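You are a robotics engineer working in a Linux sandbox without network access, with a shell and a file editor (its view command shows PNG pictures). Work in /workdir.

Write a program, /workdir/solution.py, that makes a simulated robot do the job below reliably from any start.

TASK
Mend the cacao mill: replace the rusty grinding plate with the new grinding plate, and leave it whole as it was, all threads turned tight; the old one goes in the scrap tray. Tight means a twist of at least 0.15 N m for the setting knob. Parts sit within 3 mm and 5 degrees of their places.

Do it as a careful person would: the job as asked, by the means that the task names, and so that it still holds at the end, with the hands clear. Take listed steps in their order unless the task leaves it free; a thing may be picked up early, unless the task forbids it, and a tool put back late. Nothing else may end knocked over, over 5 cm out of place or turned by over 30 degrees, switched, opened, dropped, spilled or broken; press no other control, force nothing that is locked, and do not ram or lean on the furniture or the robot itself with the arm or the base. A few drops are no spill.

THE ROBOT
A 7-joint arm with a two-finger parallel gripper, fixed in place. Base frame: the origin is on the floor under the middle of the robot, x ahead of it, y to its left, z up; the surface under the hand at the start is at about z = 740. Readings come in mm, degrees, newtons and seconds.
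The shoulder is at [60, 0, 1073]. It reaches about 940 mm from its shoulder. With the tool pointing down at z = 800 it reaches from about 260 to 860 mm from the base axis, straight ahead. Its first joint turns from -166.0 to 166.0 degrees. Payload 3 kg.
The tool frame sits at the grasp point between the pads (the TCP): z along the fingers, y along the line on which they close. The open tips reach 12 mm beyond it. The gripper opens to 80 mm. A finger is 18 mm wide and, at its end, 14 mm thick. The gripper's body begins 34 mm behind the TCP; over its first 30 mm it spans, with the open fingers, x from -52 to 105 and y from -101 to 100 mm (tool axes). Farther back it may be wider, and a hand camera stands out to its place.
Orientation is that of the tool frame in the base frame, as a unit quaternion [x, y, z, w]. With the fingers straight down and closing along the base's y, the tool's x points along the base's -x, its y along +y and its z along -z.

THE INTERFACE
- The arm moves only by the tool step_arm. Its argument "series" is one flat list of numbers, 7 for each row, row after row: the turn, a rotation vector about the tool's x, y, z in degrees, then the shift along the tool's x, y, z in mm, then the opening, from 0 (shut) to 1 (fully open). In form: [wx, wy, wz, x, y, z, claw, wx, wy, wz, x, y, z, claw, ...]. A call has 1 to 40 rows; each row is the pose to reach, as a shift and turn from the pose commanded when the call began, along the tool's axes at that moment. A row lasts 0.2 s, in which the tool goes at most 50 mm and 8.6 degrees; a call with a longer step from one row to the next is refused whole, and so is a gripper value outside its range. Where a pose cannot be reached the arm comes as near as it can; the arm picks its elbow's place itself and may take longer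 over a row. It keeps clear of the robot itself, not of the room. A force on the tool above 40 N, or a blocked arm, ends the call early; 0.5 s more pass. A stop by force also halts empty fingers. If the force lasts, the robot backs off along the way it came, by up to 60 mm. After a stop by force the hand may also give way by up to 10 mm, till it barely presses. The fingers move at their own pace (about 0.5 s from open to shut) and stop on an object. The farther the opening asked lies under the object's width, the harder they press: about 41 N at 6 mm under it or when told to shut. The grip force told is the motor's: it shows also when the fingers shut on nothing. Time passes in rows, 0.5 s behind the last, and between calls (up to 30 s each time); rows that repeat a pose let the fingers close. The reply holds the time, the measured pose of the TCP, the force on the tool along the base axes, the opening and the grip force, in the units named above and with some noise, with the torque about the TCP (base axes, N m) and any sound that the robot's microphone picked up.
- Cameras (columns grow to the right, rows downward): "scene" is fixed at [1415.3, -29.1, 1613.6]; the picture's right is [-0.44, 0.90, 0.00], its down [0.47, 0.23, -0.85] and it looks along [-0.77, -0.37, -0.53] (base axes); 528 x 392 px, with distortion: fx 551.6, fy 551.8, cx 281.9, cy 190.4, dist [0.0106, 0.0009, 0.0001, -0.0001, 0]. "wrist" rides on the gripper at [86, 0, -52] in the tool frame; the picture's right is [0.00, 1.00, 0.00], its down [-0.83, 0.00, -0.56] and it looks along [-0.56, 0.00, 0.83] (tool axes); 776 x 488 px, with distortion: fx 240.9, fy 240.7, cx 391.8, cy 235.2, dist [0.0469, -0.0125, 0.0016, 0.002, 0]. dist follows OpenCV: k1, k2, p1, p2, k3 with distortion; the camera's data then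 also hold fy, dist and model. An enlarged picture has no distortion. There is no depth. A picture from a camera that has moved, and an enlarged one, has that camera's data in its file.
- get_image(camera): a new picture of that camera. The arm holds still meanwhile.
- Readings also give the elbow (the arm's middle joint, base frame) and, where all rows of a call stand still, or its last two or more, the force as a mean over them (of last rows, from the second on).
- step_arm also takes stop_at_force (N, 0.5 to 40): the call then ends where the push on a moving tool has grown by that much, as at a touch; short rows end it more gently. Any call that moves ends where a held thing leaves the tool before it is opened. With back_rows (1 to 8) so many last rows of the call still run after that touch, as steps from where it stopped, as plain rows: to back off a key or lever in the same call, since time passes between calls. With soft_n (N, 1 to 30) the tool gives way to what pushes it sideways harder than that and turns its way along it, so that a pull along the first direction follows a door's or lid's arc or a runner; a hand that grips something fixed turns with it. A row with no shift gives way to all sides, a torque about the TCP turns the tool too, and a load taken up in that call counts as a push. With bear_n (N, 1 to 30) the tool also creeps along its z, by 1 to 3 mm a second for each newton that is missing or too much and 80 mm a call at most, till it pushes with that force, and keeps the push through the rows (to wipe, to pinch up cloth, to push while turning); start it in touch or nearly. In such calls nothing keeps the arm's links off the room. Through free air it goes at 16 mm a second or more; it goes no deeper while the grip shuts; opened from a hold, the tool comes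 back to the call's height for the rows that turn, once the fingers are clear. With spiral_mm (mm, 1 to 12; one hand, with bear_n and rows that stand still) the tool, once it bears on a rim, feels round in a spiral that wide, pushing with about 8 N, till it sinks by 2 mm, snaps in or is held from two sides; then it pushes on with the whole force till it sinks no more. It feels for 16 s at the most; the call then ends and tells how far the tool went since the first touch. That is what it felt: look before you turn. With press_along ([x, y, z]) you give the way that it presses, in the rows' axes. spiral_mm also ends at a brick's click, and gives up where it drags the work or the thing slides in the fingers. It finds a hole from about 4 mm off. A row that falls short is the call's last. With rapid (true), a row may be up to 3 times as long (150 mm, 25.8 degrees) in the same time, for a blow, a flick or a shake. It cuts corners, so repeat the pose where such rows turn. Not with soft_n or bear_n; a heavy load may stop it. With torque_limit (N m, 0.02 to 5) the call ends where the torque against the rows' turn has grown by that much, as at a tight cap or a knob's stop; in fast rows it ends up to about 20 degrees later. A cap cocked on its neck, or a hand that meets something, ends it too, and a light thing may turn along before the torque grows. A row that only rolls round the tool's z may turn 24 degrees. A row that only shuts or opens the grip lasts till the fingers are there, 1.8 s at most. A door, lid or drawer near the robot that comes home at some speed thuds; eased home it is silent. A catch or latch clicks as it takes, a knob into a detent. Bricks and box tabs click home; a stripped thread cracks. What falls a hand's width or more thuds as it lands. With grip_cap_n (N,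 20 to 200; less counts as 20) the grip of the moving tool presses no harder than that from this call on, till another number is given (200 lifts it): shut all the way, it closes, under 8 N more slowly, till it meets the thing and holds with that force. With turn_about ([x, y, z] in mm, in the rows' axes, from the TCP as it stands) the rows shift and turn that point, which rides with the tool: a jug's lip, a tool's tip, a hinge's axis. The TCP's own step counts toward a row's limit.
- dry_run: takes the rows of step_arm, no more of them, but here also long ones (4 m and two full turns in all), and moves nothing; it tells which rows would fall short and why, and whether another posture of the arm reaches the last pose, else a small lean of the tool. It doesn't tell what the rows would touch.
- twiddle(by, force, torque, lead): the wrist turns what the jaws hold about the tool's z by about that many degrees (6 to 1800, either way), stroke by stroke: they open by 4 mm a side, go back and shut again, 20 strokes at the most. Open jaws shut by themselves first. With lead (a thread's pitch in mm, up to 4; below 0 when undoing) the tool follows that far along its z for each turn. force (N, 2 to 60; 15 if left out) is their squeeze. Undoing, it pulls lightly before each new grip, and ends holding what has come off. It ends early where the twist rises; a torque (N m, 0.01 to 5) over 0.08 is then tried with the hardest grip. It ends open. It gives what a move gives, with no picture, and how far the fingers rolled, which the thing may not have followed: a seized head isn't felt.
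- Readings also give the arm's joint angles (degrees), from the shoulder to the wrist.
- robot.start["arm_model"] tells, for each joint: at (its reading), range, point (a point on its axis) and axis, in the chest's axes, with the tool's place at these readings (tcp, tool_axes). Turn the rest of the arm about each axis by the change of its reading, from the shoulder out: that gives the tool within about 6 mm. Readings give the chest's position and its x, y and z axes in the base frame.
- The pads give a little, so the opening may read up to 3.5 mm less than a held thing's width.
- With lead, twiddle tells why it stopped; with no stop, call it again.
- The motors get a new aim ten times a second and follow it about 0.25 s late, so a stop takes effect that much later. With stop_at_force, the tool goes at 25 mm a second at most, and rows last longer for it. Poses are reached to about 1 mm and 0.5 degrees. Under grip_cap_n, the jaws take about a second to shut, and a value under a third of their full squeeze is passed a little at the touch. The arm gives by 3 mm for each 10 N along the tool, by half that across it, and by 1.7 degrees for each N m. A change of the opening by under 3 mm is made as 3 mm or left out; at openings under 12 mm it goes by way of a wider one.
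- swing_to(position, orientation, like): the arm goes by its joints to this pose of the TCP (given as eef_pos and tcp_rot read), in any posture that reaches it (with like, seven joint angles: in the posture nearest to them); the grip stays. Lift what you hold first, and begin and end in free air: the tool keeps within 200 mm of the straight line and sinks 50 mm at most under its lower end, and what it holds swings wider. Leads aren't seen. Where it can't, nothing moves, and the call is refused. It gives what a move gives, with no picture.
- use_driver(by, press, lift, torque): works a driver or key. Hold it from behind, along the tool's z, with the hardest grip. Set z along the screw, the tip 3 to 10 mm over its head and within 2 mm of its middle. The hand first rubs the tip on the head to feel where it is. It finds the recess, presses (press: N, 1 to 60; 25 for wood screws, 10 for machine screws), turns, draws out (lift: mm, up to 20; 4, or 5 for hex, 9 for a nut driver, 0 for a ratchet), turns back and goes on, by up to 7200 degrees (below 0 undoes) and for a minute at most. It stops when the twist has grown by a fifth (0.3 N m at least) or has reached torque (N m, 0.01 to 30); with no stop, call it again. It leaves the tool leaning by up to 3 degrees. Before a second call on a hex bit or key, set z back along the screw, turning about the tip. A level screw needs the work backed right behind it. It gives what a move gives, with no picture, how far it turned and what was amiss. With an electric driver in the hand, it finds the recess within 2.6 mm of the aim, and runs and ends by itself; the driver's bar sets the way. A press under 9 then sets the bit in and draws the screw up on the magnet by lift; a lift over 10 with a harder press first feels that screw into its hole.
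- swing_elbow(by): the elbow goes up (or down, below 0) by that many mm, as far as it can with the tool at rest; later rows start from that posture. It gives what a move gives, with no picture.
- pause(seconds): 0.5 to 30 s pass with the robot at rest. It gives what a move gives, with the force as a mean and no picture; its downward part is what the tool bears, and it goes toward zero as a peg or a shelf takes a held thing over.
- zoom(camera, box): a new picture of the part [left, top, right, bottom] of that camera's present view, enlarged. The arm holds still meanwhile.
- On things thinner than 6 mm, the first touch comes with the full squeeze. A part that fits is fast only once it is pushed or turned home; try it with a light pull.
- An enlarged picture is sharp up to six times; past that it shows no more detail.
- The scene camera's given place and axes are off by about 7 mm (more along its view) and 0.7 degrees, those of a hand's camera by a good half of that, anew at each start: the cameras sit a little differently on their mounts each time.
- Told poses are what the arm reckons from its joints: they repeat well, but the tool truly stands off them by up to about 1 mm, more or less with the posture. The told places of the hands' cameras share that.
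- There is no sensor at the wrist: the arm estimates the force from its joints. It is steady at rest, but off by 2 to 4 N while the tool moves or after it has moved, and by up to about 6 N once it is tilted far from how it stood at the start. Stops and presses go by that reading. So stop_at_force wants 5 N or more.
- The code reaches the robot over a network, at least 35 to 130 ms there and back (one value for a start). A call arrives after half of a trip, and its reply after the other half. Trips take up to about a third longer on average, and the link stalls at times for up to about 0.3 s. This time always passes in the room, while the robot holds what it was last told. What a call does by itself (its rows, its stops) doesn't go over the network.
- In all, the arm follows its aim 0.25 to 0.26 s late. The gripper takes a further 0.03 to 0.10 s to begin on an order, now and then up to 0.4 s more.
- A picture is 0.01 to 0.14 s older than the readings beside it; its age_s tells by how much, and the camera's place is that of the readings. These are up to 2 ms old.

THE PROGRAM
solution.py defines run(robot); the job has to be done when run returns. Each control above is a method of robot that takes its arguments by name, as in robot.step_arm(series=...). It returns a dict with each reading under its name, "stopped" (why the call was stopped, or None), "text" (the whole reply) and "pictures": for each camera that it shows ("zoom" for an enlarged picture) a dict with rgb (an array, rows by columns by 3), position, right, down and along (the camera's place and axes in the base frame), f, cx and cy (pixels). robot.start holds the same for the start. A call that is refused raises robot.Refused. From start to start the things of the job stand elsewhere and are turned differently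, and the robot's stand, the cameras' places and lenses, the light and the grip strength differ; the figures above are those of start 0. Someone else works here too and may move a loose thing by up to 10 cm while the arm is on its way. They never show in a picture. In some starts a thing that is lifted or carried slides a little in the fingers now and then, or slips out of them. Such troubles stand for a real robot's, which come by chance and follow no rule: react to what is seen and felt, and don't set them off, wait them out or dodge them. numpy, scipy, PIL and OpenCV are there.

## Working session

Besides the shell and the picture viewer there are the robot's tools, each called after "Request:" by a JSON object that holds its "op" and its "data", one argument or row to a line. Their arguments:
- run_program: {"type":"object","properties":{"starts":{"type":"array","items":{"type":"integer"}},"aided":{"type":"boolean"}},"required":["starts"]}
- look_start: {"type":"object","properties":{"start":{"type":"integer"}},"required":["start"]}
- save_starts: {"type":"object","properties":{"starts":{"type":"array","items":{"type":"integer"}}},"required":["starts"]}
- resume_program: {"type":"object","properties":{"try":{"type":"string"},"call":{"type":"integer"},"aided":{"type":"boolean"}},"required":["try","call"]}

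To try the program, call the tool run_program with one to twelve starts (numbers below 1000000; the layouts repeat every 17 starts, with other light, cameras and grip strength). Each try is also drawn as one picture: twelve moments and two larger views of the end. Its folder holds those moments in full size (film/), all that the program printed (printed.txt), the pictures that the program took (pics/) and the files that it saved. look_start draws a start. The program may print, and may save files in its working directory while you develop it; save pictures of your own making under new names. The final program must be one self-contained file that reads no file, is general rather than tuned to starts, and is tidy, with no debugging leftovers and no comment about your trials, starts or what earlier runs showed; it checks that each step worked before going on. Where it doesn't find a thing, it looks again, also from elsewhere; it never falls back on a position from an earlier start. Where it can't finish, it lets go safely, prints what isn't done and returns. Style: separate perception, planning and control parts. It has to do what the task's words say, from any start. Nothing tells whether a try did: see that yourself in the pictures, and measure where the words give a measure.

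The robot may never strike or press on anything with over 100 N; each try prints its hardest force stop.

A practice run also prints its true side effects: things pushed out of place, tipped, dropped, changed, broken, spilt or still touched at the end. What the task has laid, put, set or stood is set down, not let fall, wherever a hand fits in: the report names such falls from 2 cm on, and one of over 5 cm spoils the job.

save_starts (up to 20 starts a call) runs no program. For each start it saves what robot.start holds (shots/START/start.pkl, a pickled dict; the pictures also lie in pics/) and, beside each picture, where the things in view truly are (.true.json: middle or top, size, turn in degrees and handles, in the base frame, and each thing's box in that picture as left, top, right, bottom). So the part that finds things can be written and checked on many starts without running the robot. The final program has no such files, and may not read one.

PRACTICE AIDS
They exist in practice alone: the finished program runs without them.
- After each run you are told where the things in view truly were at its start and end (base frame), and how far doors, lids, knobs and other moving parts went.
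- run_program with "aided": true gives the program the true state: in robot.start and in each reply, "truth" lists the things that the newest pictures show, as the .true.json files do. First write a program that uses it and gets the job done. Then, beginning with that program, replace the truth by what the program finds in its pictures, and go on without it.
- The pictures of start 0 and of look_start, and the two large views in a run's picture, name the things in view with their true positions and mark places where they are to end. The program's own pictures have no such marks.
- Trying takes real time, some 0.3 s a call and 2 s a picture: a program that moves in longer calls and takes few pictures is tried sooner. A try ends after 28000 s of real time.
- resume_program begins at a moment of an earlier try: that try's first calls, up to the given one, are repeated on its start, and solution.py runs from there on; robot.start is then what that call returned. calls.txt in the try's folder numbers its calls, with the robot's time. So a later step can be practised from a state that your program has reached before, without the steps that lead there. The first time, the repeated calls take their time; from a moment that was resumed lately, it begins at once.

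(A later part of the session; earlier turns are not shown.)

```bash
cd /workdir; ls; ls dev dev/src; wc -l dev/src/*.py; diff -r dev/src_082 dev/src
```

```text
dev
pics
runs
shots
solution.py
start0
dev:
LT.pkl
base.py
brief.py
build.sh
build_aided.sh
bundle.py
cal.pkl
cal2.pkl
creep.py
ed.py
fallsim.py
firstroute.py
hook.py
hook_pinch.py
hop.py
hopoff.py
hopoff2.py
inject.py
last.sh
layouts.pkl
logs.py
margin.py
mkleaf.py
mock.py
mockall.sh
mont.py
moves.py
ov.py
parktest.py
plansim.py
pv.py
replay.py
shp.py
solution_065.py
solution_073.py
src
src_052
src_054
src_061
src_063
src_070
src_073
src_082
src_before_tumble
src_tumble0
starts.py
stub.py
t213.py
tfall.py
tleaf.py
tprof.py
tr.py
zs.py

dev/src:
00_head.py
10_things.py
20_perception.py
30_planning.py
40_control.py
50_task.py
   241 dev/src/00_head.py
   300 dev/src/10_things.py
   563 dev/src/20_perception.py
   468 dev/src/30_planning.py
   121 dev/src/40_control.py
   587 dev/src/50_task.py
  2280 total
diff -r dev/src_082/20_perception.py dev/src/20_perception.py
272c272
<     """Whether the colours bear a pose out: a plate's face, the hopper's wall, the knob's ends."""
---
>     """Whether the colours bear a pose out: a plate's face, the hopper's wall, the knob's parts."""
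279,280c279,282
<     facing = pose.R[:, 2] @ unit(view.camera.p - pose.p)
<     if thing is KNOB and abs(facing) > 0.5:
---
>     if thing is KNOB:
>         facing = pose.R[:, 2] @ unit(view.camera.p - pose.p)
>         if abs(facing) < 0.5:       # side-on, any few parallel lines would suit its outline
>             return view.hue(pose @ dots(ring(6, 18)))[0] > RED[0] / 3
523c525,526
<             if pose and view.holds(view.project(pose @ thing.middle), 20):
---
>             if (pose and view.holds(view.project(pose @ thing.middle), 20)
>                     and view.share_seen(pose @ dots(*thing.edges), others) > 0.25):
551c554
<         """Whether the board is free where the part is to stand."""
---
>         """Whether the board is free where the held part is to stand, as far as that is in sight."""
552a556
>         view.hand_mask = cv2.dilate(view.hand_mask, np.ones((15, 15)))  # the part may have slid
557c561
<         return (shown & ~wood).sum() <= 0.1 * shown.sum()
---
>         return (shown & ~wood).sum() <= 4 + 0.1 * shown.sum()
diff -r dev/src_082/30_planning.py dev/src/30_planning.py
338c338
<         widest = 180 if lying else 90 if part in (CRANK, *PLATES) or at.tilt > UPRIGHT else 0
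---
>         widest = 180 if lying else 0 if part is RUNNER and at.tilt <= UPRIGHT else 90
365a366,367
>         if part is KNOB:    # it rolls far if it is dropped
>             costs += excess(140 - edge, 35)
421c423,437
<         for way in self.ways(first, last):
---
>         def sidestep(end):
>             """The waypoint at or beside an end of the route that has the most room over it."""
>             steps = [end + np.r_[60 * heading(yaw), 0, 0, 0] for yaw in range(0, 360, 45)]
>             steps = [end] + [step for step in steps if is_clear(tuple(end), tuple(step))]
>             room = [hand_gaps([Pose.hand(step[:3] + rise * UP, *step[3:])
>                                for rise in range(20, 240, 20)], balls, obstacles).min()
>                     for step in steps]
>             return steps[np.minimum(room, 2 * self.ROUTE_GAP).argmax()]
> 
>         def candidates():
>             yield from self.ways(first, last)
>             for way in self.ways(sidestep(first), sidestep(last)):
>                 yield [first, *way, last]
> 
>         for way in candidates():
```

```bash
cd /workdir; cat dev/src/50_task.py
```

```text
# =================================================================================================
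# The job
# =================================================================================================

class Job:
    """Takes the mill apart and puts it together again, checking each step."""

    TRIES = 8
    KNOB_TWIST = 0.3        # twice what counts as tight
    KNOB_SQUEEZE = 30.0
    DRAG = 1.6              # how far the tightening knob takes the crank round with it
    CENTRAL = 1.2           # how far the hopper may be off the runner, which has play of its own

    def __init__(self, robot):
        self.robot, self.bench, self.arm = robot, Bench(), Arm(robot)
        self.kinematics = Kinematics(robot.start)
        self.planner = Planner(self.kinematics, self.bench)
        self.eyes = Eyes(robot, self.arm, self.bench)
        self.detour = self.kinematics.way_round_mast()
        self.lost = None    # a part that has to be looked for before anything else
        self.pinches = 3    # the tries that are left for centring the hopper
        self.swings = itertools.cycle((None, 0, 45, -90, 135, -180))
        self.steps = [
            ("find the mill, the tray and the new plate", self.survey),
            ("unscrew the setting knob", lambda: self.take_off(KNOB)),
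            ("take off the crank", lambda: self.take_off(CRANK)),
            ("take off the runner and hopper", lambda: self.take_off(RUNNER)),
            ("put the rusty plate in the scrap tray", self.scrap),
            ("fit the new plate", lambda: self.put_on(NEW_PLATE)),
            ("fit the runner and hopper", self.fit_runner),
            ("fit the crank", lambda: self.put_on(CRANK)),
            ("screw the setting knob tight", self.screw_on),
            ("see that the rusty plate is still in the tray", self.review),
        ]

    def mend(self):
        while self.steps:
            name, step = self.steps[0]
            self.persist(step)
            print("Done:", name)
            del self.steps[0]

    def persist(self, step):
        """Takes a step up again, from what is then seen, after a slip or another setback."""
        for _ in range(self.TRIES):
            try:
                self.recover()
                return step()
            except (Trouble, self.robot.Refused) as trouble:
                print("Setback:", trouble)
                if isinstance(trouble, Slipped):
                    self.lose(trouble.part, trouble.pose)
                elif not self.arm.held:
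                    self.lost = self.lost or next(iter(self.bench.fallen), None)
                self.back_off()
        raise Trouble("too many setbacks")

    def lose(self, part, pose):
        """Notes that a part has left the fingers at a pose, and has to be looked for."""
        self.bench.note(part, self.bench.rests(part, Pose.level(pose.p, pose.yaw))[0])
        self.bench.fallen.add(part)
        self.lost = part

    def recover(self):
        """Looks for the part that has been lost from sight, if there is one."""
        if self.lost:
            self.find(self.lost)
            self.lost = None

    def give_up(self):
        """Sets down what is held, on a free spot or else right below, and takes the hand clear."""
        for action in (self.park, self.let_go):
                if self.arm.held:
                    action()
            self.back_off()

    # --- The steps ---

    def survey(self):
        bench, eyes = self.bench, self.eyes
        eyes.mount = Pose()
        self.free_arm()
        self.sight_mill()
        self.close_in()
        views = self.calibrate()
        self.overlook()
        views.append(eyes.wide())
        self.note_mill(views[-1], bench.where[STAND])
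        bench.board = board_edges(views, bench.where[STAND])
        self.note_crank()
        self.find(TRAY)
        self.find(NEW_PLATE)

    def take_off(self, part):
        self.fetch(part)
        self.park()

    def scrap(self):
        """Lays the rusty plate in the tray, which is looked at again from right above it."""
        arm, bench = self.arm, self.bench
        if bench.lies_in_tray(OLD_PLATE):
            return
        self.fetch(OLD_PLATE)
        for _ in range(4):
            tray = bench.where[TRAY]
            place = self.planner.tray_place(arm.pose, arm.hold)
            if place is None:
                self.park()
                raise Trouble("the rusty plate needs a new grip to reach the tray")
            self.carry(place)
            self.keep_track(TRAY, slack=12)
            if tray.is_near(bench.where[TRAY], 8, 8):
                self.set_down(place.shifted(bench.where[TRAY].p - tray.p), TRAY_OPENING)
                break
        if not bench.lies_in_tray(OLD_PLATE):
            raise Trouble("the rusty plate does not lie in the tray")

    def put_on(self, part):
        bench = self.bench
        if not bench.is_seated(part):
            self.fetch(part, bench.seats(part))
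            self.release(part, self.insert(part))
        if not bench.is_seated(part):
            raise Trouble(f"the {part.name} does not sit in its place")

    def fit_runner(self):
        """Puts the runner on, and sees to it that the hopper sits straight and central on it."""
        arm, bench = self.arm, self.bench
        for attempt in range(self.TRIES):
            if arm.held:
                self.put_on(RUNNER)
            elif RUNNER in bench.fallen or bench.where[RUNNER].tilt > UPRIGHT:
                self.take_off(RUNNER)
            hopper, runner = self.sight_hopper(), bench.where[RUNNER]
            off = apart(hopper.p, runner.p) if hopper.tilt < 4 else np.inf
            if self.pinches and bench.is_seated(RUNNER) and self.CENTRAL < off < 3.5:
                self.centre_hopper()
            elif off < (2.5 if attempt or bench.on_spindle(runner) else 1.5):
                if bench.is_seated(RUNNER):
                    return
                self.put_on(RUNNER)
            elif bench.on_spindle(runner):
                self.take_off(RUNNER)
            else:
                self.straighten(hopper)
        raise Trouble("the hopper sits askew")

    def screw_on(self):
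        arm, bench = self.arm, self.bench
        self.fetch(KNOB, bench.seats(KNOB))
        at = self.insert(KNOB)
        arm.jaws(KNOB.opening)
        bench.note(KNOB, at)
        tight = self.turn_knob(1, until="torque asked", torque=self.KNOB_TWIST)
        self.release(KNOB, bench.where[KNOB])
        if not (tight and bench.is_seated(KNOB)):
            raise Trouble("the setting knob did not screw home")

    def review(self):
        """Sees that the rusty plate has not been moved out of the tray, and ends clear of all."""
        if not self.arm.held:
            self.overlook()
            self.keep_track(TRAY, slack=12)
            self.keep_track(OLD_PLATE)
        self.scrap()
        self.overlook()

    # --- Looking ---

    def sight_mill(self):
        """Finds the mill roughly: with the fixed camera, or else with the hand looking about."""
        level = self.bench.level
        centres = grid(level * UP, 1000, 12)
        for swing in itertools.islice(self.swings, 6):
            if swing:
                ahead = self.kinematics.bearing(self.arm.pose.p) + swing
                ahead = np.clip(ahead, -140, Kinematics.CLEAR_OF_MAST)
                self.travel(Pose.hand(520 * heading(ahead) + (level + 430) * UP, ahead, -20))
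            view = self.eyes.scene() if swing is None else self.eyes.wide()
            mill = spot_mill(view, centres)
            if mill:
                return self.note_mill(view, mill)
        raise Trouble("the mill is not in sight")

    def close_in(self):
        """Looks at the mill from side after side, till it and the leaflet are made out."""
        bench, eyes = self.bench, self.eyes
        used, seen = [], False
        while len(used) < 5 and not (seen and LEAFLET in bench.where):
            used.append(self.overlook(used))
            view = eyes.wide()
            mill = spot_mill(view, grid(bench.where[STAND].p, 200, 6), least=0.25)
            if mill:
                self.note_mill(view, mill)
                eyes.cast = view.cast
                seen = eyes.confirm(STAND, slack=12)
        if not seen:
            raise Trouble("the mill is not where it seemed to be")

    def note_mill(self, view, mill):
        """Notes the mill with all its parts, and the leaflet beside it, as a picture shows them."""
        bench = self.bench
        view.cast = colour_cast(view, mill)
        bench.note(STAND, mill)
        bench.crank_turn = spot_crank_turn(view, mill)
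        bench.where.pop(RUNNER, None)
        for part in (OLD_PLATE, RUNNER, CRANK, KNOB):
            bench.note(part, bench.seats(part)[0])
        self.eyes.note(LEAFLET, spot_leaflet(view, mill, bench.where.get(LEAFLET)))

    def note_crank(self):
        """Measures how the crank stands, so that it can be left the same way."""
        bench = self.bench
        self.find(CRANK)
        bench.crank_turn = bench.where[CRANK].yaw - bench.where[STAND].yaw
        if abs(wrap(bench.crank_turn, 90)) < 3:     # square with the stand, as far as can be seen
            bench.crank_turn -= wrap(bench.crank_turn, 90)
        bench.note(RUNNER, bench.seats(RUNNER)[0])
        bench.crank_turn += self.DRAG

    def overlook(self, used=()):
        """Goes to where the whole board is in sight, and gives that pose."""
        leaflet = self.bench.where.get(LEAFLET)
        [pose] = self.planner.viewpoints(
            self.bench.where[STAND].p, 430, 1, self.arm.pose, used, leans=(-20, -10, 0),
            facing=leaflet.yaw - 90 if leaflet else None)
        self.travel(pose)
        return pose

    def calibrate(self):
        """Finds how the hand's camera truly sits.  Gives the wide views taken on the way."""
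        bench, eyes = self.bench, self.eyes
        stand, close, wide = bench.where[STAND], [], []
        for pose in self.planner.viewpoints(stand.p, 270, 4, self.arm.pose):
            self.travel(pose)
            wide.append(eyes.wide())
            close.append(eyes.close(STAND, stand, 10))
        mount, stand, support = fit_mount(close, stand, bench.obstacles(ignore=(STAND,)))
        if support < 0.5:
            raise Trouble("the views of the mill's stand don't agree")
        eyes.mount, bench.level = mount, stand.p[2]
        bench.note(STAND, stand)
        for view in wide:
            view.camera = view.camera @ mount
        return wide

    def keep_track(self, thing, **options):
        if not self.eyes.confirm(thing, **options):
            self.find(thing)

    def check_mill(self):
        """Looks where the mill is.  Where the held crank hides the stand, the hopper tells."""
        if self.eyes.confirm(STAND):
            return
        hopper = self.arm.held is CRANK and self.eyes.hopper(self.bench.where[RUNNER])
        if not hopper or apart(hopper.p, self.bench.where[STAND].p) > 4:
            self.find(STAND)

    def sight_hopper(self):
        """The hopper's pose, from a close look at it and the runner."""
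        arm, bench, used = self.arm, self.bench, []
        for attempt in range(3):
            if attempt or apart(arm.pose.p, bench.where[RUNNER].p) > 30:
                rim = bench.where[RUNNER] @ (0, 0, HOPPER.grip_height)
                used += self.planner.viewpoints(rim, 170, 1, arm.pose, used)
                self.travel(used[-1])
            self.keep_track(RUNNER)
            hopper = self.eyes.hopper(bench.where[RUNNER])
            if hopper:
                return hopper
        raise Trouble("the hopper is not on the runner")

    def find(self, thing):
        """Looks for a thing where it was last, then all over the board: from here and elsewhere."""
        arm, bench = self.arm, self.bench
        everywhere = (bench.where[STAND].p, 560)
        looks = [(*everywhere, None)]       # centre, radius, and the distance to look from
        if thing in bench.where:
            last_place = np.r_[bench.where[thing].p[:2], bench.level]
            near = (last_place, 230 if thing in bench.fallen else 170)
            looks = [(*near, None), (*near, 260), (*near, 260)]
        used, loaded = [arm.pose], arm.held is not None
        for centre, radius, distance in looks + [(*everywhere, 430)] * 4:
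            if distance:
                distance += 50 if loaded else 0
                with contextlib.suppress(NoWay):
                    used += self.planner.viewpoints(centre, distance, 1, arm.pose, used,
                                                    loaded=loaded)
                    self.travel(used[-1])
            if self.eyes.search(thing, centre, radius):
                return
        if thing.blobs:
            bench.fallen.add(thing)
        raise Trouble(f"the {thing.name} is not to be found")

    # --- Moving about ---

    @property
    def hand_yaw(self):
        """The hand's yaw, counted along the last joint's travel."""
        about = self.kinematics.bearing(self.arm.pose.p) - self.arm.joints[6]
        return about + wrap(self.arm.aim.hand_angles[0] - about)

    def free_arm(self):
        """Gets the arm out from behind the mast, and its last joint back from its end of travel."""
        while self.detour:
            joints = self.detour.pop(0)
            self.arm.swing_to(self.kinematics.tool_at(joints), joints)
        off = self.hand_yaw - self.kinematics.middle_yaw(self.arm.pose.p)
        if abs(off) > 145:
            self.arm.roll(math.copysign(135, off) - off)

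    def travel(self, goal):
        arm = self.arm
        balls = hand_balls(max(arm.opening, arm.aim_opening))
        if arm.held:
            load = np.array(arm.held.balls, float)
            balls = np.vstack([balls, np.c_[arm.hold @ load[:, :3], load[:, 3]]])
        if not arm.follow(self.planner.route(arm.aim, self.hand_yaw, goal, balls) + [goal]):
            raise Trouble(f"the arm did not get through ({arm.stopped or 'it fell short'})")
        if self.planner.elbow_sags(arm.joints, goal):
            arm.raise_elbow()

    def carry(self, place):
        """Brings the held part over a place."""
        hand = place @ self.arm.hold.inverse()
        self.travel(hand.raised(self.bench.headroom(self.arm.held, place)))

    def back_off(self):
        """Takes the hand straight up, clear of the spindle and of what lies on the board."""
        arm, bench = self.arm, self.bench
        if not arm.held:
            arm.jaws(max(arm.opening, TRAY_OPENING))
        lowest = (arm.pose @ arm.hold).p[2] if arm.held else arm.pose.p[2] - 15
        near_mill = STAND in bench.where and apart(arm.pose.p, bench.where[STAND].p) < 70
        clear = bench.level + (SPINDLE_TOP + 25 if near_mill else 60)
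        try:
            arm.rise(max(clear - lowest, 0), step=8)
        except Slipped as slip:
            self.lose(slip.part, slip.pose)
            self.back_off()

    # --- Taking parts up ---

    def fetch(self, part, seats=()):
        """Gets a part into the fingers; with `seats`, in a grip that lets it go onto one."""
        arm, bench, laid = self.arm, self.bench, []
        for _ in range(10):
            if arm.held:
                return
            if bench.is_toppled(part):
                self.stand_up()
                continue
            at = bench.where[part]
            at_mill = seats or bench.on_spindle(at)
            grip = self.planner.grip(part, arm.pose, seats, len(laid)) if at_mill else None
            if grip:
                if self.approach(part, grip, part.opening):
                    self.lift(part)
            elif self.approach(part, self.planner.any_grip(part, at), part.opening - 10):
                self.lift(part)
                if seats:
                    self.park(avoid=laid if part is NEW_PLATE else ())
                    laid.append(bench.where[part])
        raise Trouble(f"the {part.name} could not be taken")

    def approach(self, part, grip, opening):
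        """Brings the open fingers round a part.  Tells whether it lay where it was expected."""
        arm, bench = self.arm, self.bench
        above = grip.raised(bench.headroom(part, bench.where[part]))
        arm.aim_opening = opening
        self.travel(above)
        grip = self.correct_grip(part, grip, above, any_turn=True)
        if grip is None:
            return False
        arm.line(grip.raised(25))
        if not arm.feel(grip, 3) and arm.height_over(grip) > 3:
            if not bench.is_toppled(part) or arm.height_over(grip) > 12:
                raise Trouble(f"something keeps the fingers from the {part.name}")
            grip = grip.raised(arm.height_over(grip) + 2)   # the hopper is wide enough for that
        arm.settle(grip)
        if part not in bench.fallen:
            grip = self.correct_grip(part, grip, above)
            if grip is None:
                return False
            arm.settle(grip)
        return True

    def correct_grip(self, part, grip, above, any_turn=False):
        """The grip, shifted to where the part is seen now; None if it has to be planned anew."""
        bench, before = self.bench, self.bench.where[part]
        if not self.eyes.confirm(part, any_turn=any_turn):
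            self.arm.line(above)
            if bench.on_spindle(before):
                self.keep_track(STAND)
            self.find(part)
            return None
        motion = bench.where[part] @ before.inverse()
        if grip.distance_to(motion @ grip) > 5 or before.angle_to(bench.where[part]) > 8:
            self.arm.line(above)
            return None
        yaw, lean, _ = grip.hand_angles
        return Pose.hand(motion @ grip.p, yaw + motion.yaw, lean)

    def lift(self, part):
        """Shuts the fingers on a part, unscrews it if need be, and raises it clear."""
        arm, bench = self.arm, self.bench
        at = bench.where[part]
        hold = arm.aim.inverse() @ at
        if part is KNOB and bench.on_spindle(at):
            if not self.turn_knob(-1, until="come off"):
                raise Trouble("the setting knob does not come off")
            at = arm.pose @ hold
        arm.shut()
        if not 0.7 * part.width < arm.opening < part.width + 4.5:
            self.lost = part
            raise Trouble(f"the fingers did not get hold of the {part.name}")
        arm.held, arm.hold = part, hold
        bench.take(part)
        arm.rise(bench.headroom(part, at), step=7)
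        self.check_hold()

    def check_hold(self):
        """Looks how the part sits in the fingers.  Tells whether that could be seen."""
        hold = self.eyes.held_part()
        self.arm.hold = hold or self.arm.hold
        return hold is not None

    def turn_knob(self, way, until, **options):
        """Screws the knob on (1) or off (-1), a turn at a time, centring on it before each.

        Tells whether the turning came to the end that is named by `until`.
        """
        arm, bench = self.arm, self.bench
        yaw = self.kinematics.middle_yaw(bench.where[KNOB].p) + 85 * way
        for _ in range(14):
            arm.jaws(KNOB.opening)
            arm.line(Pose.hand(bench.where[KNOB] @ (0, 0, KNOB.grip_height), self.hand_yaw))
            arm.roll(yaw - self.hand_yaw)
            if not self.eyes.confirm(KNOB):
                self.lost = KNOB
                raise Trouble("the setting knob is out of sight")
            arm.settle(Pose.hand(bench.where[KNOB] @ (0, 0, KNOB.grip_height), yaw))
            before = arm.pose
            why = arm.twiddle(by=360 * way, lead=THREAD_PITCH * way, force=self.KNOB_SQUEEZE,
                              **options)
            bench.note(KNOB, bench.where[KNOB].raised(arm.height_over(before)))
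            if until in why:
                return True
        return False

    # --- Putting the runner and hopper right ---

    def stand_up(self):
        """Swings the toppled runner back onto its foot, by its hopper."""
        arm, bench = self.arm, self.bench
        grip, angle = self.planner.righting(bench.where[RUNNER])
        if self.approach(RUNNER, grip, FULL_OPENING):
            arm.jaws(HOPPER.width - 4)
            swing = self.planner.swing(bench.where[RUNNER], arm.aim, angle, 36)
            arm.follow(swing, stop_at_force=20)
            arm.feel(arm.aim.raised(-20))
            arm.jaws(FULL_OPENING)
            self.lose(RUNNER, arm.pose)
            arm.rise(Bench.HOVER)
            self.recover()

    def straighten(self, hopper):
        """Lifts the hopper off the collar of the parked runner and lowers it onto it squarely."""
        arm, runner = self.arm, self.bench.where[RUNNER]
        grip = self.planner.any_grip(HOPPER, hopper)
        arm.aim_opening = FULL_OPENING
        self.travel(grip.raised(Bench.HOVER))
        if not arm.feel(grip, 3):
            raise Trouble("something keeps the fingers from the hopper")
        arm.jaws(HOPPER.width - 4)
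        arm.rise(10, step=3)
        hopper = self.eyes.hopper(runner.raised(10)) or hopper.raised(10)
        home = Pose.level(runner.p, hopper.yaw) @ hopper.inverse() @ arm.pose
        arm.settle(home.raised(10))
        arm.feel(home.raised(-3))
        arm.jaws(FULL_OPENING)
        arm.rise(Bench.HOVER)

    def centre_hopper(self):
        """Takes the seated hopper between the finger tips and slides it to the runner's middle."""
        arm, bench = self.arm, self.bench
        self.pinches -= 1
        if self.approach(RUNNER, self.planner.pinch(arm.pose), FULL_OPENING):
            for slack in (8, 4.5, 1, -2.5):
                arm.jaws(HOPPER.width + slack)
            hopper = self.eyes.confirm(RUNNER) and self.eyes.hopper(bench.where[RUNNER])
            if hopper:
                arm.settle(arm.pose.shifted((bench.where[RUNNER].p - hopper.p) * (1, 1, 0)))
            arm.jaws(FULL_OPENING)
            arm.rise(bench.headroom(RUNNER, bench.where[RUNNER]))

    # --- Setting parts down ---

    def park(self, avoid=()):
        """Stands the held part on a free spot of the board."""
        arm, taken = self.arm, list(avoid)
        for _ in range(4):
            place = self.planner.parking(arm.held, arm.pose, arm.hold, taken)
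            self.carry(place)
            if self.eyes.is_bare(arm.held, place):
                return self.set_down(place)
            taken.append(place)
        raise Trouble(f"no free place for the {arm.held.name}")

    def set_down(self, place, opening=None):
        """Lowers the held part till it touches, and lets go."""
        arm = self.arm
        doubt = 6 if self.check_hold() and place.tilt < 1 else 30
        hand = place @ arm.hold.inverse()
        arm.line(hand.raised(doubt + 4))
        if arm.feel(hand.raised(-16)) or arm.height_over(hand) > doubt:
            raise Trouble(f"the {arm.held.name} did not touch down where it should")
        self.release(arm.held, place, opening)

    def let_go(self):
        """Lowers the held part onto whatever is under it."""
        arm = self.arm
        arm.feel(arm.aim.raised(self.bench.level - 20 - arm.pose.p[2]), 4)
        arm.jaws(arm.held.opening)

    def release(self, part, place, opening=None):
        """Lets go of the part that stands at `place`, rises, and looks at it."""
        arm, bench = self.arm, self.bench
        arm.jaws(opening or part.opening - 4)
        bench.note(part, place)
        arm.rise(bench.headroom(part, place))
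        if place.tilt > 1:
            self.lose(part, place)
        elif not self.eyes.confirm(part, any_turn=True):
            self.lost = part
        self.recover()

    def insert(self, part):
        """Threads the held part onto the spindle, down to its seat.  Gives its pose there."""
        arm, bench = self.arm, self.bench
        short, leeway = (KNOB_THREAD, 4.5) if part is KNOB else (0, 2)
        for twist in (0, 0, 4, -4):
            seat = self.aim_at_spindle(part).raised(short).spun(twist)
            hand = seat @ arm.hold.inverse()
            arm.settle(hand.raised(bench.level + SPINDLE_TOP + 3 - seat.p[2]))
            arm.feel(hand.raised(-5), 2.5)
            for _ in range(3):
                if arm.height_over(hand) > leeway:
                    arm.spiral(3)
            if arm.height_over(hand) <= leeway:
                return seat
            arm.rise(bench.level + SPINDLE_TOP + 25 - (arm.pose @ arm.hold).p[2], step=8)
        self.park()
        raise Trouble(f"the {part.name} does not go onto its seat")

    def aim_at_spindle(self, part):
        """Brings the held part over the spindle and looks at both.  Gives the seat to go for."""
        arm, bench = self.arm, self.bench
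        seat, stand = self.planner.seat(part, arm.pose, arm.hold), bench.where[STAND]
        for attempt in range(4):
            if seat is None:
                break
            self.carry(seat)
            if attempt == 0:
                self.check_mill()
            if stand.is_near(bench.where[STAND], 1, 1):
                bench.note(STAND, stand)    # it has not moved, and was measured better before
            if not self.check_hold():
                break
            seat = self.planner.seat(part, arm.pose, arm.hold)
            if seat and arm.pose.is_near(seat @ arm.hold.inverse(), 8, 6):
                return seat
        self.park()
        raise Trouble(f"the {part.name} needs a new grip")


def run(robot):
    job = Job(robot)
    try:
        job.mend()
    except Exception as trouble:    # whatever it is, the hand must not stay loaded
        print("Stopped:", trouble)
        job.give_up()
        print("Not done:", "; ".join(name for name, _ in job.steps))
```

```bash
cd /workdir; cat dev/src/30_planning.py
```

```text
# =================================================================================================
# Planning
# =================================================================================================

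def excess(values, scale):
    """A cost that grows with the square of what lies above zero."""
    return (np.maximum(0, values) / scale) ** 2


class Kinematics:
    """The arm's joints, from the robot's own model, and balls that cover its links."""

    HAND_LENGTH = 260.0

    # A mast rises from the robot's own stand.  An arm that lies behind it can only get to the front
    # by way of postures that back off from it, fold in over the shoulder, and unfold again.
    MAST = np.array([-157.0, 157.0, 0.0])
    CLEAR_OF_MAST = 100.0       # the bearing up to which the arm passes it freely
    ROUND_MAST = ((65, -45, 80, 105, 40, 90, 20), (120, -75, 30, 115, 25, 135, 0),
                  (75, -75, -25, 130, -20, 125, 0), (60, -25, 0, 125, 0, 80, 0))

    def __init__(self, start):
        model = start["arm_model"]
        origin, axes = np.array(start["chest position"]), np.array(start["chest axes"])
        self.at = np.array(model["at"], float)
        self.low, self.high = np.array(model["range"], float).T
        self.points = origin + np.array(model["point"]) @ axes
        self.axes = unit(np.array(model["axis"]) @ axes)
        self.tool = Pose.of_tool(start)
        self.shoulder = self.points[0]

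        elbow, wrist, flange = self.points[3], self.points[5], self.points[6]
        hinge, forearm, pitch, spin = self.axes[3:]
        balls = [(3, elbow + side * hinge, 62) for side in (-65, 0, 65)]
        balls += [(4, wrist - back * forearm, 58) for back in (200, 260, 320)]
        balls += [(4, wrist - back * forearm + side * pitch, 45)
                  for back in (0, 60, 120) for side in (-60, 0, 60)]
        balls += [(5, wrist, 55)] + [(5, flange - back * spin, 56) for back in (50, 100, 130)]
        self.ball_links, self.ball_centres, self.ball_radii = map(np.array, zip(*balls))

    def motions(self, joints):
        """How each link has moved from the model's posture, for rows of joint angles."""
        R, p = np.tile(np.eye(3), (len(joints), 1, 1)), np.zeros((len(joints), 3))
        links = []
        for point, axis, change in zip(self.points, self.axes, np.radians(joints - self.at).T):
            step = Rotation.from_rotvec(change[:, None] * axis).as_matrix()
            p = p + np.einsum("nij,nj->ni", R, point - step @ point)
            R = R @ step
            links.append((R, p))
        return links

    def balls(self, joints):
        links = self.motions(joints)
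        return np.stack([links[k][0] @ centre + links[k][1]
                         for k, centre in zip(self.ball_links, self.ball_centres)], axis=1)

    def tool_at(self, joints):
        R, p = self.motions(joints[None])[-1]
        return Pose(p[0], R[0]) @ self.tool

    def way_round_mast(self):
        """The postures that lead to the front, if the arm begins behind the mast."""
        wrist, forearm, pitch = self.points[5], self.axes[4], self.axes[5]
        web = wrist + 85 * pitch        # the forearm is cranked to one side
        if self.bearing(wrist) < self.CLEAR_OF_MAST or np.cross(self.MAST - web, forearm)[2] < 15:
            return []
        way = np.array(self.ROUND_MAST, float)
        return [way[0], *(step for a, b in zip(way, way[1:]) for step in np.linspace(a, b, 4)[1:])]

    def bearing(self, point):
        return azimuth(point - self.shoulder)

    def middle_yaw(self, point):
        """The tool's yaw at a point, with the last joint in the middle of its travel."""
        return self.bearing(point) - (self.low[6] + self.high[6]) / 2

    def wound_yaw(self, pose):
        """The tool's yaw, counted within the travel of the last joint."""
        middle = self.middle_yaw(pose.p)
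        return middle + wrap(pose.hand_angles[0] - middle)

    def solve(self, poses):
        """Elbow-up joint angles for the poses, and whether each one is reached.

        The hand begins upright and leans by degrees, which keeps the wrist from flipping.
        """
        wrists = np.array([pose @ (0, 0, -self.HAND_LENGTH) for pose in poses])
        angles = np.array([pose.hand_angles for pose in poses])
        joints = np.tile([0.0, 25, 0, 100, 0, 55, 0], (len(poses), 1))
        joints[:, 0] = [self.bearing(pose.p) for pose in poses]
        joints[:, 6] = joints[:, 0] - [self.wound_yaw(pose) for pose in poses]
        relaxing = np.array([0, 0, 0.3, 0, 0.08, 0, 0])
        for share in np.clip(np.linspace(-0.2, 2.0, 26), 0, 1):
            axes = turn("ZYX", angles * [1, -share, share]) @ turn("y", 180)
            goal = wrists + self.HAND_LENGTH * axes[:, :, 2]
            error, jacobian = self.linearise(joints, goal, axes)
            across = jacobian.transpose(0, 2, 1)
            inverse = across @ np.linalg.inv(jacobian @ across + 1e-3 * np.eye(6))
            drift = -relaxing * np.radians(joints)
            error_left = error - np.einsum("nij,nj->ni", jacobian, drift)
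            step = drift + np.einsum("nij,nj->ni", inverse, error_left)
            step /= np.maximum(1, np.abs(step).max(axis=1, keepdims=True) / 0.4)
            joints = np.clip(joints + np.degrees(step), self.low, self.high)
        return joints, np.linalg.norm(error, axis=1) < 0.012

    def linearise(self, joints, goal, axes):
        """The tool's error, with 300 mm counting as a radian, and how the joints change it."""
        links = self.motions(joints)
        R, p = links[-1]
        tcp = R @ self.tool.p + p
        twist = Rotation.from_matrix(axes @ (R @ self.tool.R).transpose(0, 2, 1)).as_rotvec()
        jacobian = np.zeros((len(joints), 6, 7))
        for k, (R, p) in enumerate(links):
            axis = R @ self.axes[k]
            jacobian[:, :3, k] = np.cross(axis, tcp - (R @ self.points[k] + p)) / 300
            jacobian[:, 3:, k] = axis
        return np.hstack([(goal - tcp) / 300, twist]), jacobian

    def strain(self, joints):
        """A cost for being near a joint's end or the mast, a stretched elbow, a straight wrist."""
        room = np.minimum(joints - self.low, self.high - joints).min(axis=1)
        elbow, wrist = joints[:, 3], np.hypot(joints[:, 5], 0.25 * joints[:, 4])
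        cost = excess(35 - room, 15) + excess(65 - elbow, 20) + excess(28 - wrist, 10)
        cost += (joints[:, 2] / 50) ** 2 + (joints[:, 4] / 120) ** 2
        cost += excess(joints[:, 0] - self.CLEAR_OF_MAST, 6)
        return np.where((room < 8) | (elbow < 31), np.inf, cost)


# Balls (x, y, z, radius in the tool frame) that cover the gripper's body and its camera.
BODY_BALLS = np.array(
    [(0, y, z, r) for y in range(-84, 85, 21) for z, r in ((-54, 21), (-78, 25), (-102, 30))]
    + [(-43, y, z, 12) for y in (-14, 0, 14) for z in (-54, -74)]
    + [(92, 0, -66, 21), (58, 0, -83, 12)], float)


def hand_balls(opening=FULL_OPENING):
    fingers = [(0, side * (opening / 2 + out), z, radius)
               for side in (-1, 1) for out, z, radius in ((5, 2, 12), (14, -20, 14))]
    return np.vstack([BODY_BALLS, fingers])


def body_bottom(hand):
    """The height of the lowest point of the gripper's body and camera."""
    return ((hand @ BODY_BALLS[:, :3])[:, 2] - BODY_BALLS[:, 3]).min()


def clearance(centres, radii, obstacles):
    """The least gap between balls (rows of them, one row for a pose) and the obstacles."""
    gap = np.full(centres.shape[:-1], 1e3)
    for obstacle in obstacles:
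        gap = np.minimum(gap, obstacle.distance(centres) - radii)
    return gap.min(axis=-1)


def hand_gaps(poses, balls, obstacles):
    return clearance(np.array([pose @ balls[:, :3] for pose in poses]), balls[:, 3], obstacles)


def cheapest(options, costs, purpose):
    if not np.isfinite(costs).any():
        raise NoWay(f"no clear way to {purpose}")
    return options[int(np.argmin(costs))]


class Planner:
    """Chooses grips, viewpoints, parking places and routes that are in reach and clear."""

    HAND_GAP, ARM_GAP, ROUTE_GAP = 3.0, 20.0, 22.0
    LEANS = (-45, 30)       # how far the hand may lean when it sets a part down
    AWKWARD = 12.0          # the cost from which a plate is better laid down and taken afresh

    def __init__(self, kinematics, bench):
        self.kinematics, self.bench = kinematics, bench

    # --- Costs ---

    def arm_gaps(self, joints):
        obstacles = [*self.bench.obstacles(), self.bench.table]
        return clearance(self.kinematics.balls(joints), self.kinematics.ball_radii, obstacles)

    def costs(self, options, opening=FULL_OPENING, ignore=(), least_gap=HAND_GAP):
        """The cost of each option, a list of tool poses that all have to be taken."""
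        poses = [pose for option in options for pose in option]
        joints, reached = self.kinematics.solve(poses)
        hand = hand_gaps(poses, hand_balls(opening), self.bench.obstacles(ignore))
        arm = self.arm_gaps(joints)
        cost = self.kinematics.strain(joints) + 20 / np.clip(hand, 1, 40) + excess(45 - arm, 12)
        cost[~reached | (hand < least_gap) | (arm < self.ARM_GAP)] = np.inf
        ends = np.cumsum([len(option) for option in options])
        return np.array([part.max() for part in np.split(cost, ends[:-1])])

    def elbow_sags(self, joints, pose):
        """Whether the arm has come near something that it would clear better with its elbow up."""
        gap, planned = self.arm_gaps(np.vstack([joints, self.kinematics.solve([pose])[0]]))
        return gap < min(90, planned - 8)

    def effort(self, poses, others):
        """A small cost for turning the hand between each pose and its counterpart, or one pose."""
        yaw = self.kinematics.wound_yaw
        others = itertools.repeat(others) if isinstance(others, Pose) else others
        return np.array([abs(yaw(a) - yaw(b)) / 180 for a, b in zip(poses, others)])

    def handling(self, part, places, hands, opening=None, least_gap=HAND_GAP):
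        """The cost of each hand pose that takes up, or lets go of, the part at its place."""
        bench = self.bench
        ignore = [RUNNER if part is HOPPER else part]
        if bench.on_spindle(places[0]):
            ignore += bench.mill
        options = [[hand, hand.raised(bench.headroom(part, place))]
                   for place, hand in zip(places, hands)]
        return self.costs(options, opening or part.opening, ignore, least_gap)

    # --- Where to look from ---

    def viewpoints(self, point, distance, count, now, used=(), leans=(-40, -20, 0, 15),
                   facing=None, loaded=False):
        """Tool poses that show a point clear of the fingers and their load, from unused sides."""
        if loaded:
            sights = [(-14, 30), (-14, -30)]
        else:
            sights = [(-18, 0), (-4, 0)] if distance < 400 else [(-18, 0)]
        poses = []
        for yaw, lean, sight in itertools.product(ANY_YAW, leans, sights):
            R = Pose.hand((0, 0, 0), yaw, lean).R
            poses.append(Pose(point - R @ (CAMERA_AT + distance * turn("yx", sight) @ UP), R))
        costs = self.costs([[pose] for pose in poses]) + 0.3 * self.effort(poses, now)
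        gaps = hand_gaps(poses, hand_balls(), self.bench.obstacles())
        costs[gaps < (100 if loaded else 30)] = np.inf
        if facing is not None:
            costs += [abs(wrap(pose.hand_angles[0] - facing)) / 30 for pose in poses]
        chosen = []
        for _ in range(count):
            repeats = [sum(3 * math.exp(-(pose.angle_to(other) / 70) ** 2)
                           for other in (*used, *chosen)) for pose in poses]
            chosen.append(cheapest(poses, costs + repeats, "look"))
        return sorted(chosen, key=self.kinematics.wound_yaw)

    # --- How to take hold ---

    def grip(self, part, now, seats=(), moves=0):
        """The best grip on an upright part, which also suits one of the seats; or None.

        The more `moves` a plate has had for the sake of a better grip, the less good it need be.
        """
        at = self.bench.where[part]
        if at.tilt > UPRIGHT or part in self.bench.fallen:
            return None
        hands = []
        for yaw, lean in itertools.product(part.grip_yaws, part.leans):
            rise = 0.1 * abs(lean) if part is RUNNER else 0     # keeps the tips off its shoulder
            hands.append(Pose.hand(at @ (0, 0, part.grip_height + rise), at.yaw + yaw, lean))
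        costs = self.handling(part, [at] * len(hands), hands) + 0.3 * self.effort(hands, now)
        costs += [abs(hand.hand_angles[1] - part.leans[0]) / 15 for hand in hands]
        if part is CRANK:
            costs[1] += 1       # rather with its arm on the camera's side
        later = []
        for seat in seats:
            fitting = [seat @ at.inverse() @ hand for hand in hands]
            later.append(self.handling(part, [seat] * len(hands), fitting)
                         + self.effort(hands, fitting))
        if later:
            costs += np.min(later, axis=0)
        limit = self.AWKWARD if part is NEW_PLATE and not self.bench.on_spindle(at) else np.inf
        return hands[int(costs.argmin())] if costs.min() < limit * (1 + moves) else None

    def any_grip(self, part, at):
        """A grip that serves to lay a fallen, tilted or awkwardly placed part down afresh."""
        height = part.grip_height - 2 if part in PLATES else part.grip_height
        places = [((0, 0, height), part.grip_yaws, 0)]
        places += [(handle, ANY_YAW, 2) for handle in part.handles]
        floor, hands, costs = part.bottom(at), [], []

        @functools.cache
        def leaning(lean):
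            """The cost of a lean; the rusty plate has to reach the tray with it."""
            hold, cost = Pose.hand((0, 0, height), 0, lean).inverse(), math.hypot(1, lean / 10)
            return cost + (min(self.tray_places(hold)[1].min(), 30) if part is OLD_PLATE else 0)

        for (point, yaws, cost), lean in itertools.product(places, range(-180, 180, 5)):
            for hand in (at @ Pose.hand(point, yaw, lean) for yaw in yaws):
                yaw, slant, roll = hand.hand_angles
                if abs(slant) >= 62 or abs(roll) >= 15:
                    continue
                for short in (0, 6):
                    grip = Pose.hand(hand @ (0, 0, -short), yaw, slant)
                    tips = grip @ [(-9, 0, 12), (9, 0, 12)]
                    grip = grip.raised(max(0, floor + 1.5 - tips[:, 2].min()))
                    if body_bottom(grip) > floor + 5:
                        hands.append(grip)
                        costs.append(cost + short + leaning(lean) + abs(roll) / 3)
        if hands:
            costs += self.handling(part, [at] * len(hands), hands, part.opening - 10, least_gap=0)
        return cheapest(hands, costs, f"take the {part.name}")

    def pinch(self, now):
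        """A grip on the seated hopper's rim, with the gripper's body just clear of the spindle."""
        runner = self.bench.where[RUNNER]
        rim = np.r_[runner.p[:2], self.bench.level + SPINDLE_TOP + 3 - FINGER_LENGTH]
        hands = [Pose.hand(rim, yaw, lean) for yaw in ANY_YAW for lean in (0, 10, -10)]
        costs = self.handling(HOPPER, [runner] * len(hands), hands) + self.effort(hands, now)
        costs += [abs(hand.hand_angles[1]) / 10 for hand in hands]
        return cheapest(hands, costs, "centre the hopper")

    def righting(self, at):
        """The grip on the toppled hopper, and the angle by which to swing it up."""
        lying = Pose(at.p, turn("ZY", (azimuth(at.R[:, 2]), at.tilt)))
        options = [(lying @ Pose.hand((0, 0, 48), yaw, lean * way), at.tilt - left)
                   for yaw, way in ((0, 1), (180, -1)) for lean in range(30, 101, 10)
                   for left in (0, 10, 20, 30)]
        paths = [self.swing(at, grip, angle, 4) for grip, angle in options]
        costs = self.costs([[path[0].raised(Bench.HOVER), *path] for path in paths],
                           ignore=(RUNNER,))
        costs += [excess(at.tilt - angle, 12) for _, angle in options]
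        costs[[min(map(body_bottom, path)) < TOPPLED.bottom(at) + 8 for path in paths]] = np.inf
        return cheapest(options, costs, "stand the runner up")

    @staticmethod
    def swing(at, grip, angle, count):
        """Hand poses that swing the toppled hopper up, about the rim of the runner's foot."""
        toward = azimuth(at.R[:, 2])
        foot = at.p + turn("ZY", (toward, at.tilt)) @ (28, 0, -3)
        return [Pose(foot + 10 * share * UP, tipped(toward, -angle * share)) @ grip.shifted(-foot)
                for share in np.linspace(0, 1, count)]

    # --- Where to set down ---

    def attitude(self, part, hold):
        """The most upright pose that the hand can give the held part on a level top at z = 0."""
        lean = math.degrees(math.atan2(-hold.R[0, 2], -hold.R[2, 2]))
        pose = Pose(R=hold.R.T @ turn("y", lean - np.clip(lean, *self.LEANS)) @ hold.R)
        return pose.raised(-part.bottom(pose))

    def parking(self, part, now, hold, taken=()):
        """A free place on the board for the held part, out of the way of the work."""
        at, attitude = now @ hold, self.attitude(part, hold)
        yaw = now.hand_angles[0] - (attitude @ hold.inverse()).hand_angles[0]
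        lying = attitude.tilt > 25      # it may then fall on its side again, and need another grip
        widest = 180 if lying else 0 if part is RUNNER and at.tilt <= UPRIGHT else 90
        centres = grid(self.bench.where[STAND].p, 440, 40 if lying else 20)
        options = []
        for spin in range(-widest, widest + 1, 45):
            costs = self.crowding(part, centres, yaw + spin, taken)
            costs += np.linalg.norm((centres - at.p)[:, :2], axis=1) / 150 + abs(spin) / 180
            options += [(cost, Pose.level(centre, yaw + spin) @ attitude)
                        for cost, centre in zip(costs, centres) if np.isfinite(cost)]
        if not options:
            raise Trouble(f"no free place for the {part.name}")
        costs, places = zip(*sorted(options, key=lambda option: option[0])[:400])
        hands = [place @ hold.inverse() for place in places]
        costs = costs + self.handling(part, places, hands)
        if lying:
            lean = max(self.LEANS) if hands[0].hand_angles[1] < 0 else min(self.LEANS)
            again = [Pose.hand(hand.p, hand.hand_angles[0], lean) for hand in hands]
            costs += np.minimum(self.handling(part, places, again), 30)
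        return cheapest(places, costs, f"set the {part.name} down")

    def crowding(self, part, centres, yaw, taken):
        """The cost of standing the part at each of the centres, by what is round it."""
        bench, footprint = self.bench, np.array(part.footprint)
        feet, radii = centres[:, None] + (footprint * (1, 1, 0)) @ turn("z", -yaw), footprint[:, 2]
        kept_free = [Drum(55, 0, 20, pose=pose) for pose in (*taken, bench.where[TRAY])]
        gap = clearance(feet + 5 * UP, radii, bench.obstacles() + kept_free)
        edge = (bench.margins(feet).min(axis=-1) - radii).min(axis=1)
        reach = np.linalg.norm((centres - self.kinematics.shoulder)[:, :2], axis=1)
        costs = excess(70 - gap, 25) + excess(50 - edge, 20) + excess(reach - 765, 14)
        if part is KNOB:    # it rolls far if it is dropped
            costs += excess(140 - edge, 35)

        # The leaning hand that carries a plate needs room.
        room = 200 if part is RUNNER else 150
        for thing in (TRAY, NEW_PLATE) if part in (KNOB, CRANK) else (TRAY, NEW_PLATE, STAND):
            if thing in bench.where:
                costs += excess(room - np.linalg.norm(centres - bench.where[thing].p, axis=1), 40)
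        return np.where((edge > 15) & (gap > 20) & (reach > 330) & (reach < 830), costs, np.inf)

    def tray_places(self, hold):
        """Places for the rusty plate in the tray, with their costs for this hold on it."""
        tray = self.bench.where[TRAY]
        places = [Pose.level(tray @ (x, y, TRAY_FLOOR), yaw) for yaw in range(0, 360, 10)
                  for x in (-16, 0, 16) for y in (-16, 0, 16)]
        hands = [place @ hold.inverse() for place in places]
        costs = self.handling(OLD_PLATE, places, hands, TRAY_OPENING)
        return places, costs + [apart(place.p, tray.p) / 20 for place in places]

    def tray_place(self, now, hold):
        """The best place in the tray for the held rusty plate; or None."""
        places, costs = self.tray_places(hold)
        costs += self.effort([place @ hold.inverse() for place in places], now)
        return places[int(costs.argmin())] if costs.min() < self.AWKWARD else None

    def seat(self, part, now, hold):
        """The seat that the held part can best be brought to; or None."""
        seats = self.bench.seats(part)
        hands = [seat @ hold.inverse() for seat in seats]
        costs = self.handling(part, seats, hands) + self.effort(hands, now)
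        return seats[int(costs.argmin())] if np.isfinite(costs).any() else None

    # --- How to get there.  A waypoint is (x, y, z, yaw, lean, roll). ---

    def route(self, start, start_yaw, goal, balls):
        """Tool poses along the shortest clear way, one for a row."""
        first = np.r_[start.p, start_yaw, start.hand_angles[1:]]
        last = np.r_[goal.p, self.kinematics.wound_yaw(goal), goal.hand_angles[1:]]
        obstacles = [*self.bench.obstacles(), self.bench.table]
        end_gaps = np.minimum(hand_gaps([start, goal], balls, obstacles) - 2, 10)
        least_bend = min(50, self.kinematics.solve([start, goal])[0][:, 3].min() - 3)

        @functools.cache
        def is_clear(a, b):
            steps = np.linspace(a, b, 2 + int(self.rows(np.subtract(b, a)) * 2))
            poses = [Pose.hand(step[:3], *step[3:]) for step in steps]
            wanted = self.ROUTE_GAP
            for end, gap in zip((first, last), end_gaps):
                away = np.hypot(*(steps - end)[:, :2].T) + np.abs(steps - end)[:, 3:].sum(axis=1)
                wanted = np.minimum(wanted, gap + 0.15 * away)
            if (hand_gaps(poses, balls, obstacles) < wanted).any():
                return False
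            joints, reached = self.kinematics.solve(poses[::-2])
            smooth = np.abs(np.diff(joints, axis=0)).max(initial=0) < 30
            return (smooth and reached.all() and joints[:, 3].min() > least_bend
                    and self.arm_gaps(joints).min() > self.ARM_GAP)

        def sidestep(end):
            """The waypoint at or beside an end of the route that has the most room over it."""
            steps = [end + np.r_[60 * heading(yaw), 0, 0, 0] for yaw in range(0, 360, 45)]
            steps = [end] + [step for step in steps if is_clear(tuple(end), tuple(step))]
            room = [hand_gaps([Pose.hand(step[:3] + rise * UP, *step[3:])
                               for rise in range(20, 240, 20)], balls, obstacles).min()
                    for step in steps]
            return steps[np.minimum(room, 2 * self.ROUTE_GAP).argmax()]

        def candidates():
            yield from self.ways(first, last)
            for way in self.ways(sidestep(first), sidestep(last)):
                yield [first, *way, last]

        for way in candidates():
            legs = [(a, b) for a, b in zip(way, way[1:]) if (a != b).any()]
            if all(is_clear(tuple(a), tuple(b)) for a, b in legs):
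                return [pose for a, b in legs for pose in self.leg(a, b)]
        raise NoWay("no clear route")

    def ways(self, first, last):
        """Lists of waypoints that go up, across (perhaps round a corner) and down; short first."""
        up, middle = np.r_[UP, 0, 0, 0], (first + last) / 2
        outward = np.r_[heading(self.kinematics.bearing(middle[:3])), 0, 0, 0]
        corners = [[]] + [[middle * [1, 1, 1, 1, lean, 1] + rise * up + out * outward]
                          for rise in (0, 60, 120, 200, 300) for out in (0, -70, -150, 70)
                          for lean in (1, 0)]
        lifts = (0, 20, 45, 80, 120, 170, 230)
        ways = [np.array([first, first + rise * up, *corner, last + fall * up, last])
                for corner in corners for rise in lifts for fall in lifts]
        ways.sort(key=lambda way: sum(map(self.rows, np.diff(way, axis=0))) + 4 * len(way))
        return ways

    @staticmethod
    def rows(change):
        """How many rows the change between two waypoints takes at travelling speed."""
        return max(np.linalg.norm(change[:3]) / 28, np.abs(change[3:]).sum() / 7.5)

    def leg(self, first, last):
        """Poses from one waypoint to the next, easing in and out."""
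        middles = np.arange(math.ceil(self.rows(last - first)) + 2) + 0.5
        steps = np.minimum(np.minimum(middles, middles[::-1]), 2)
        shares = np.cumsum(steps) / steps.sum()
        return [Pose.hand(at[:3], *at[3:]) for at in first + shares[:, None] * (last - first)]
```

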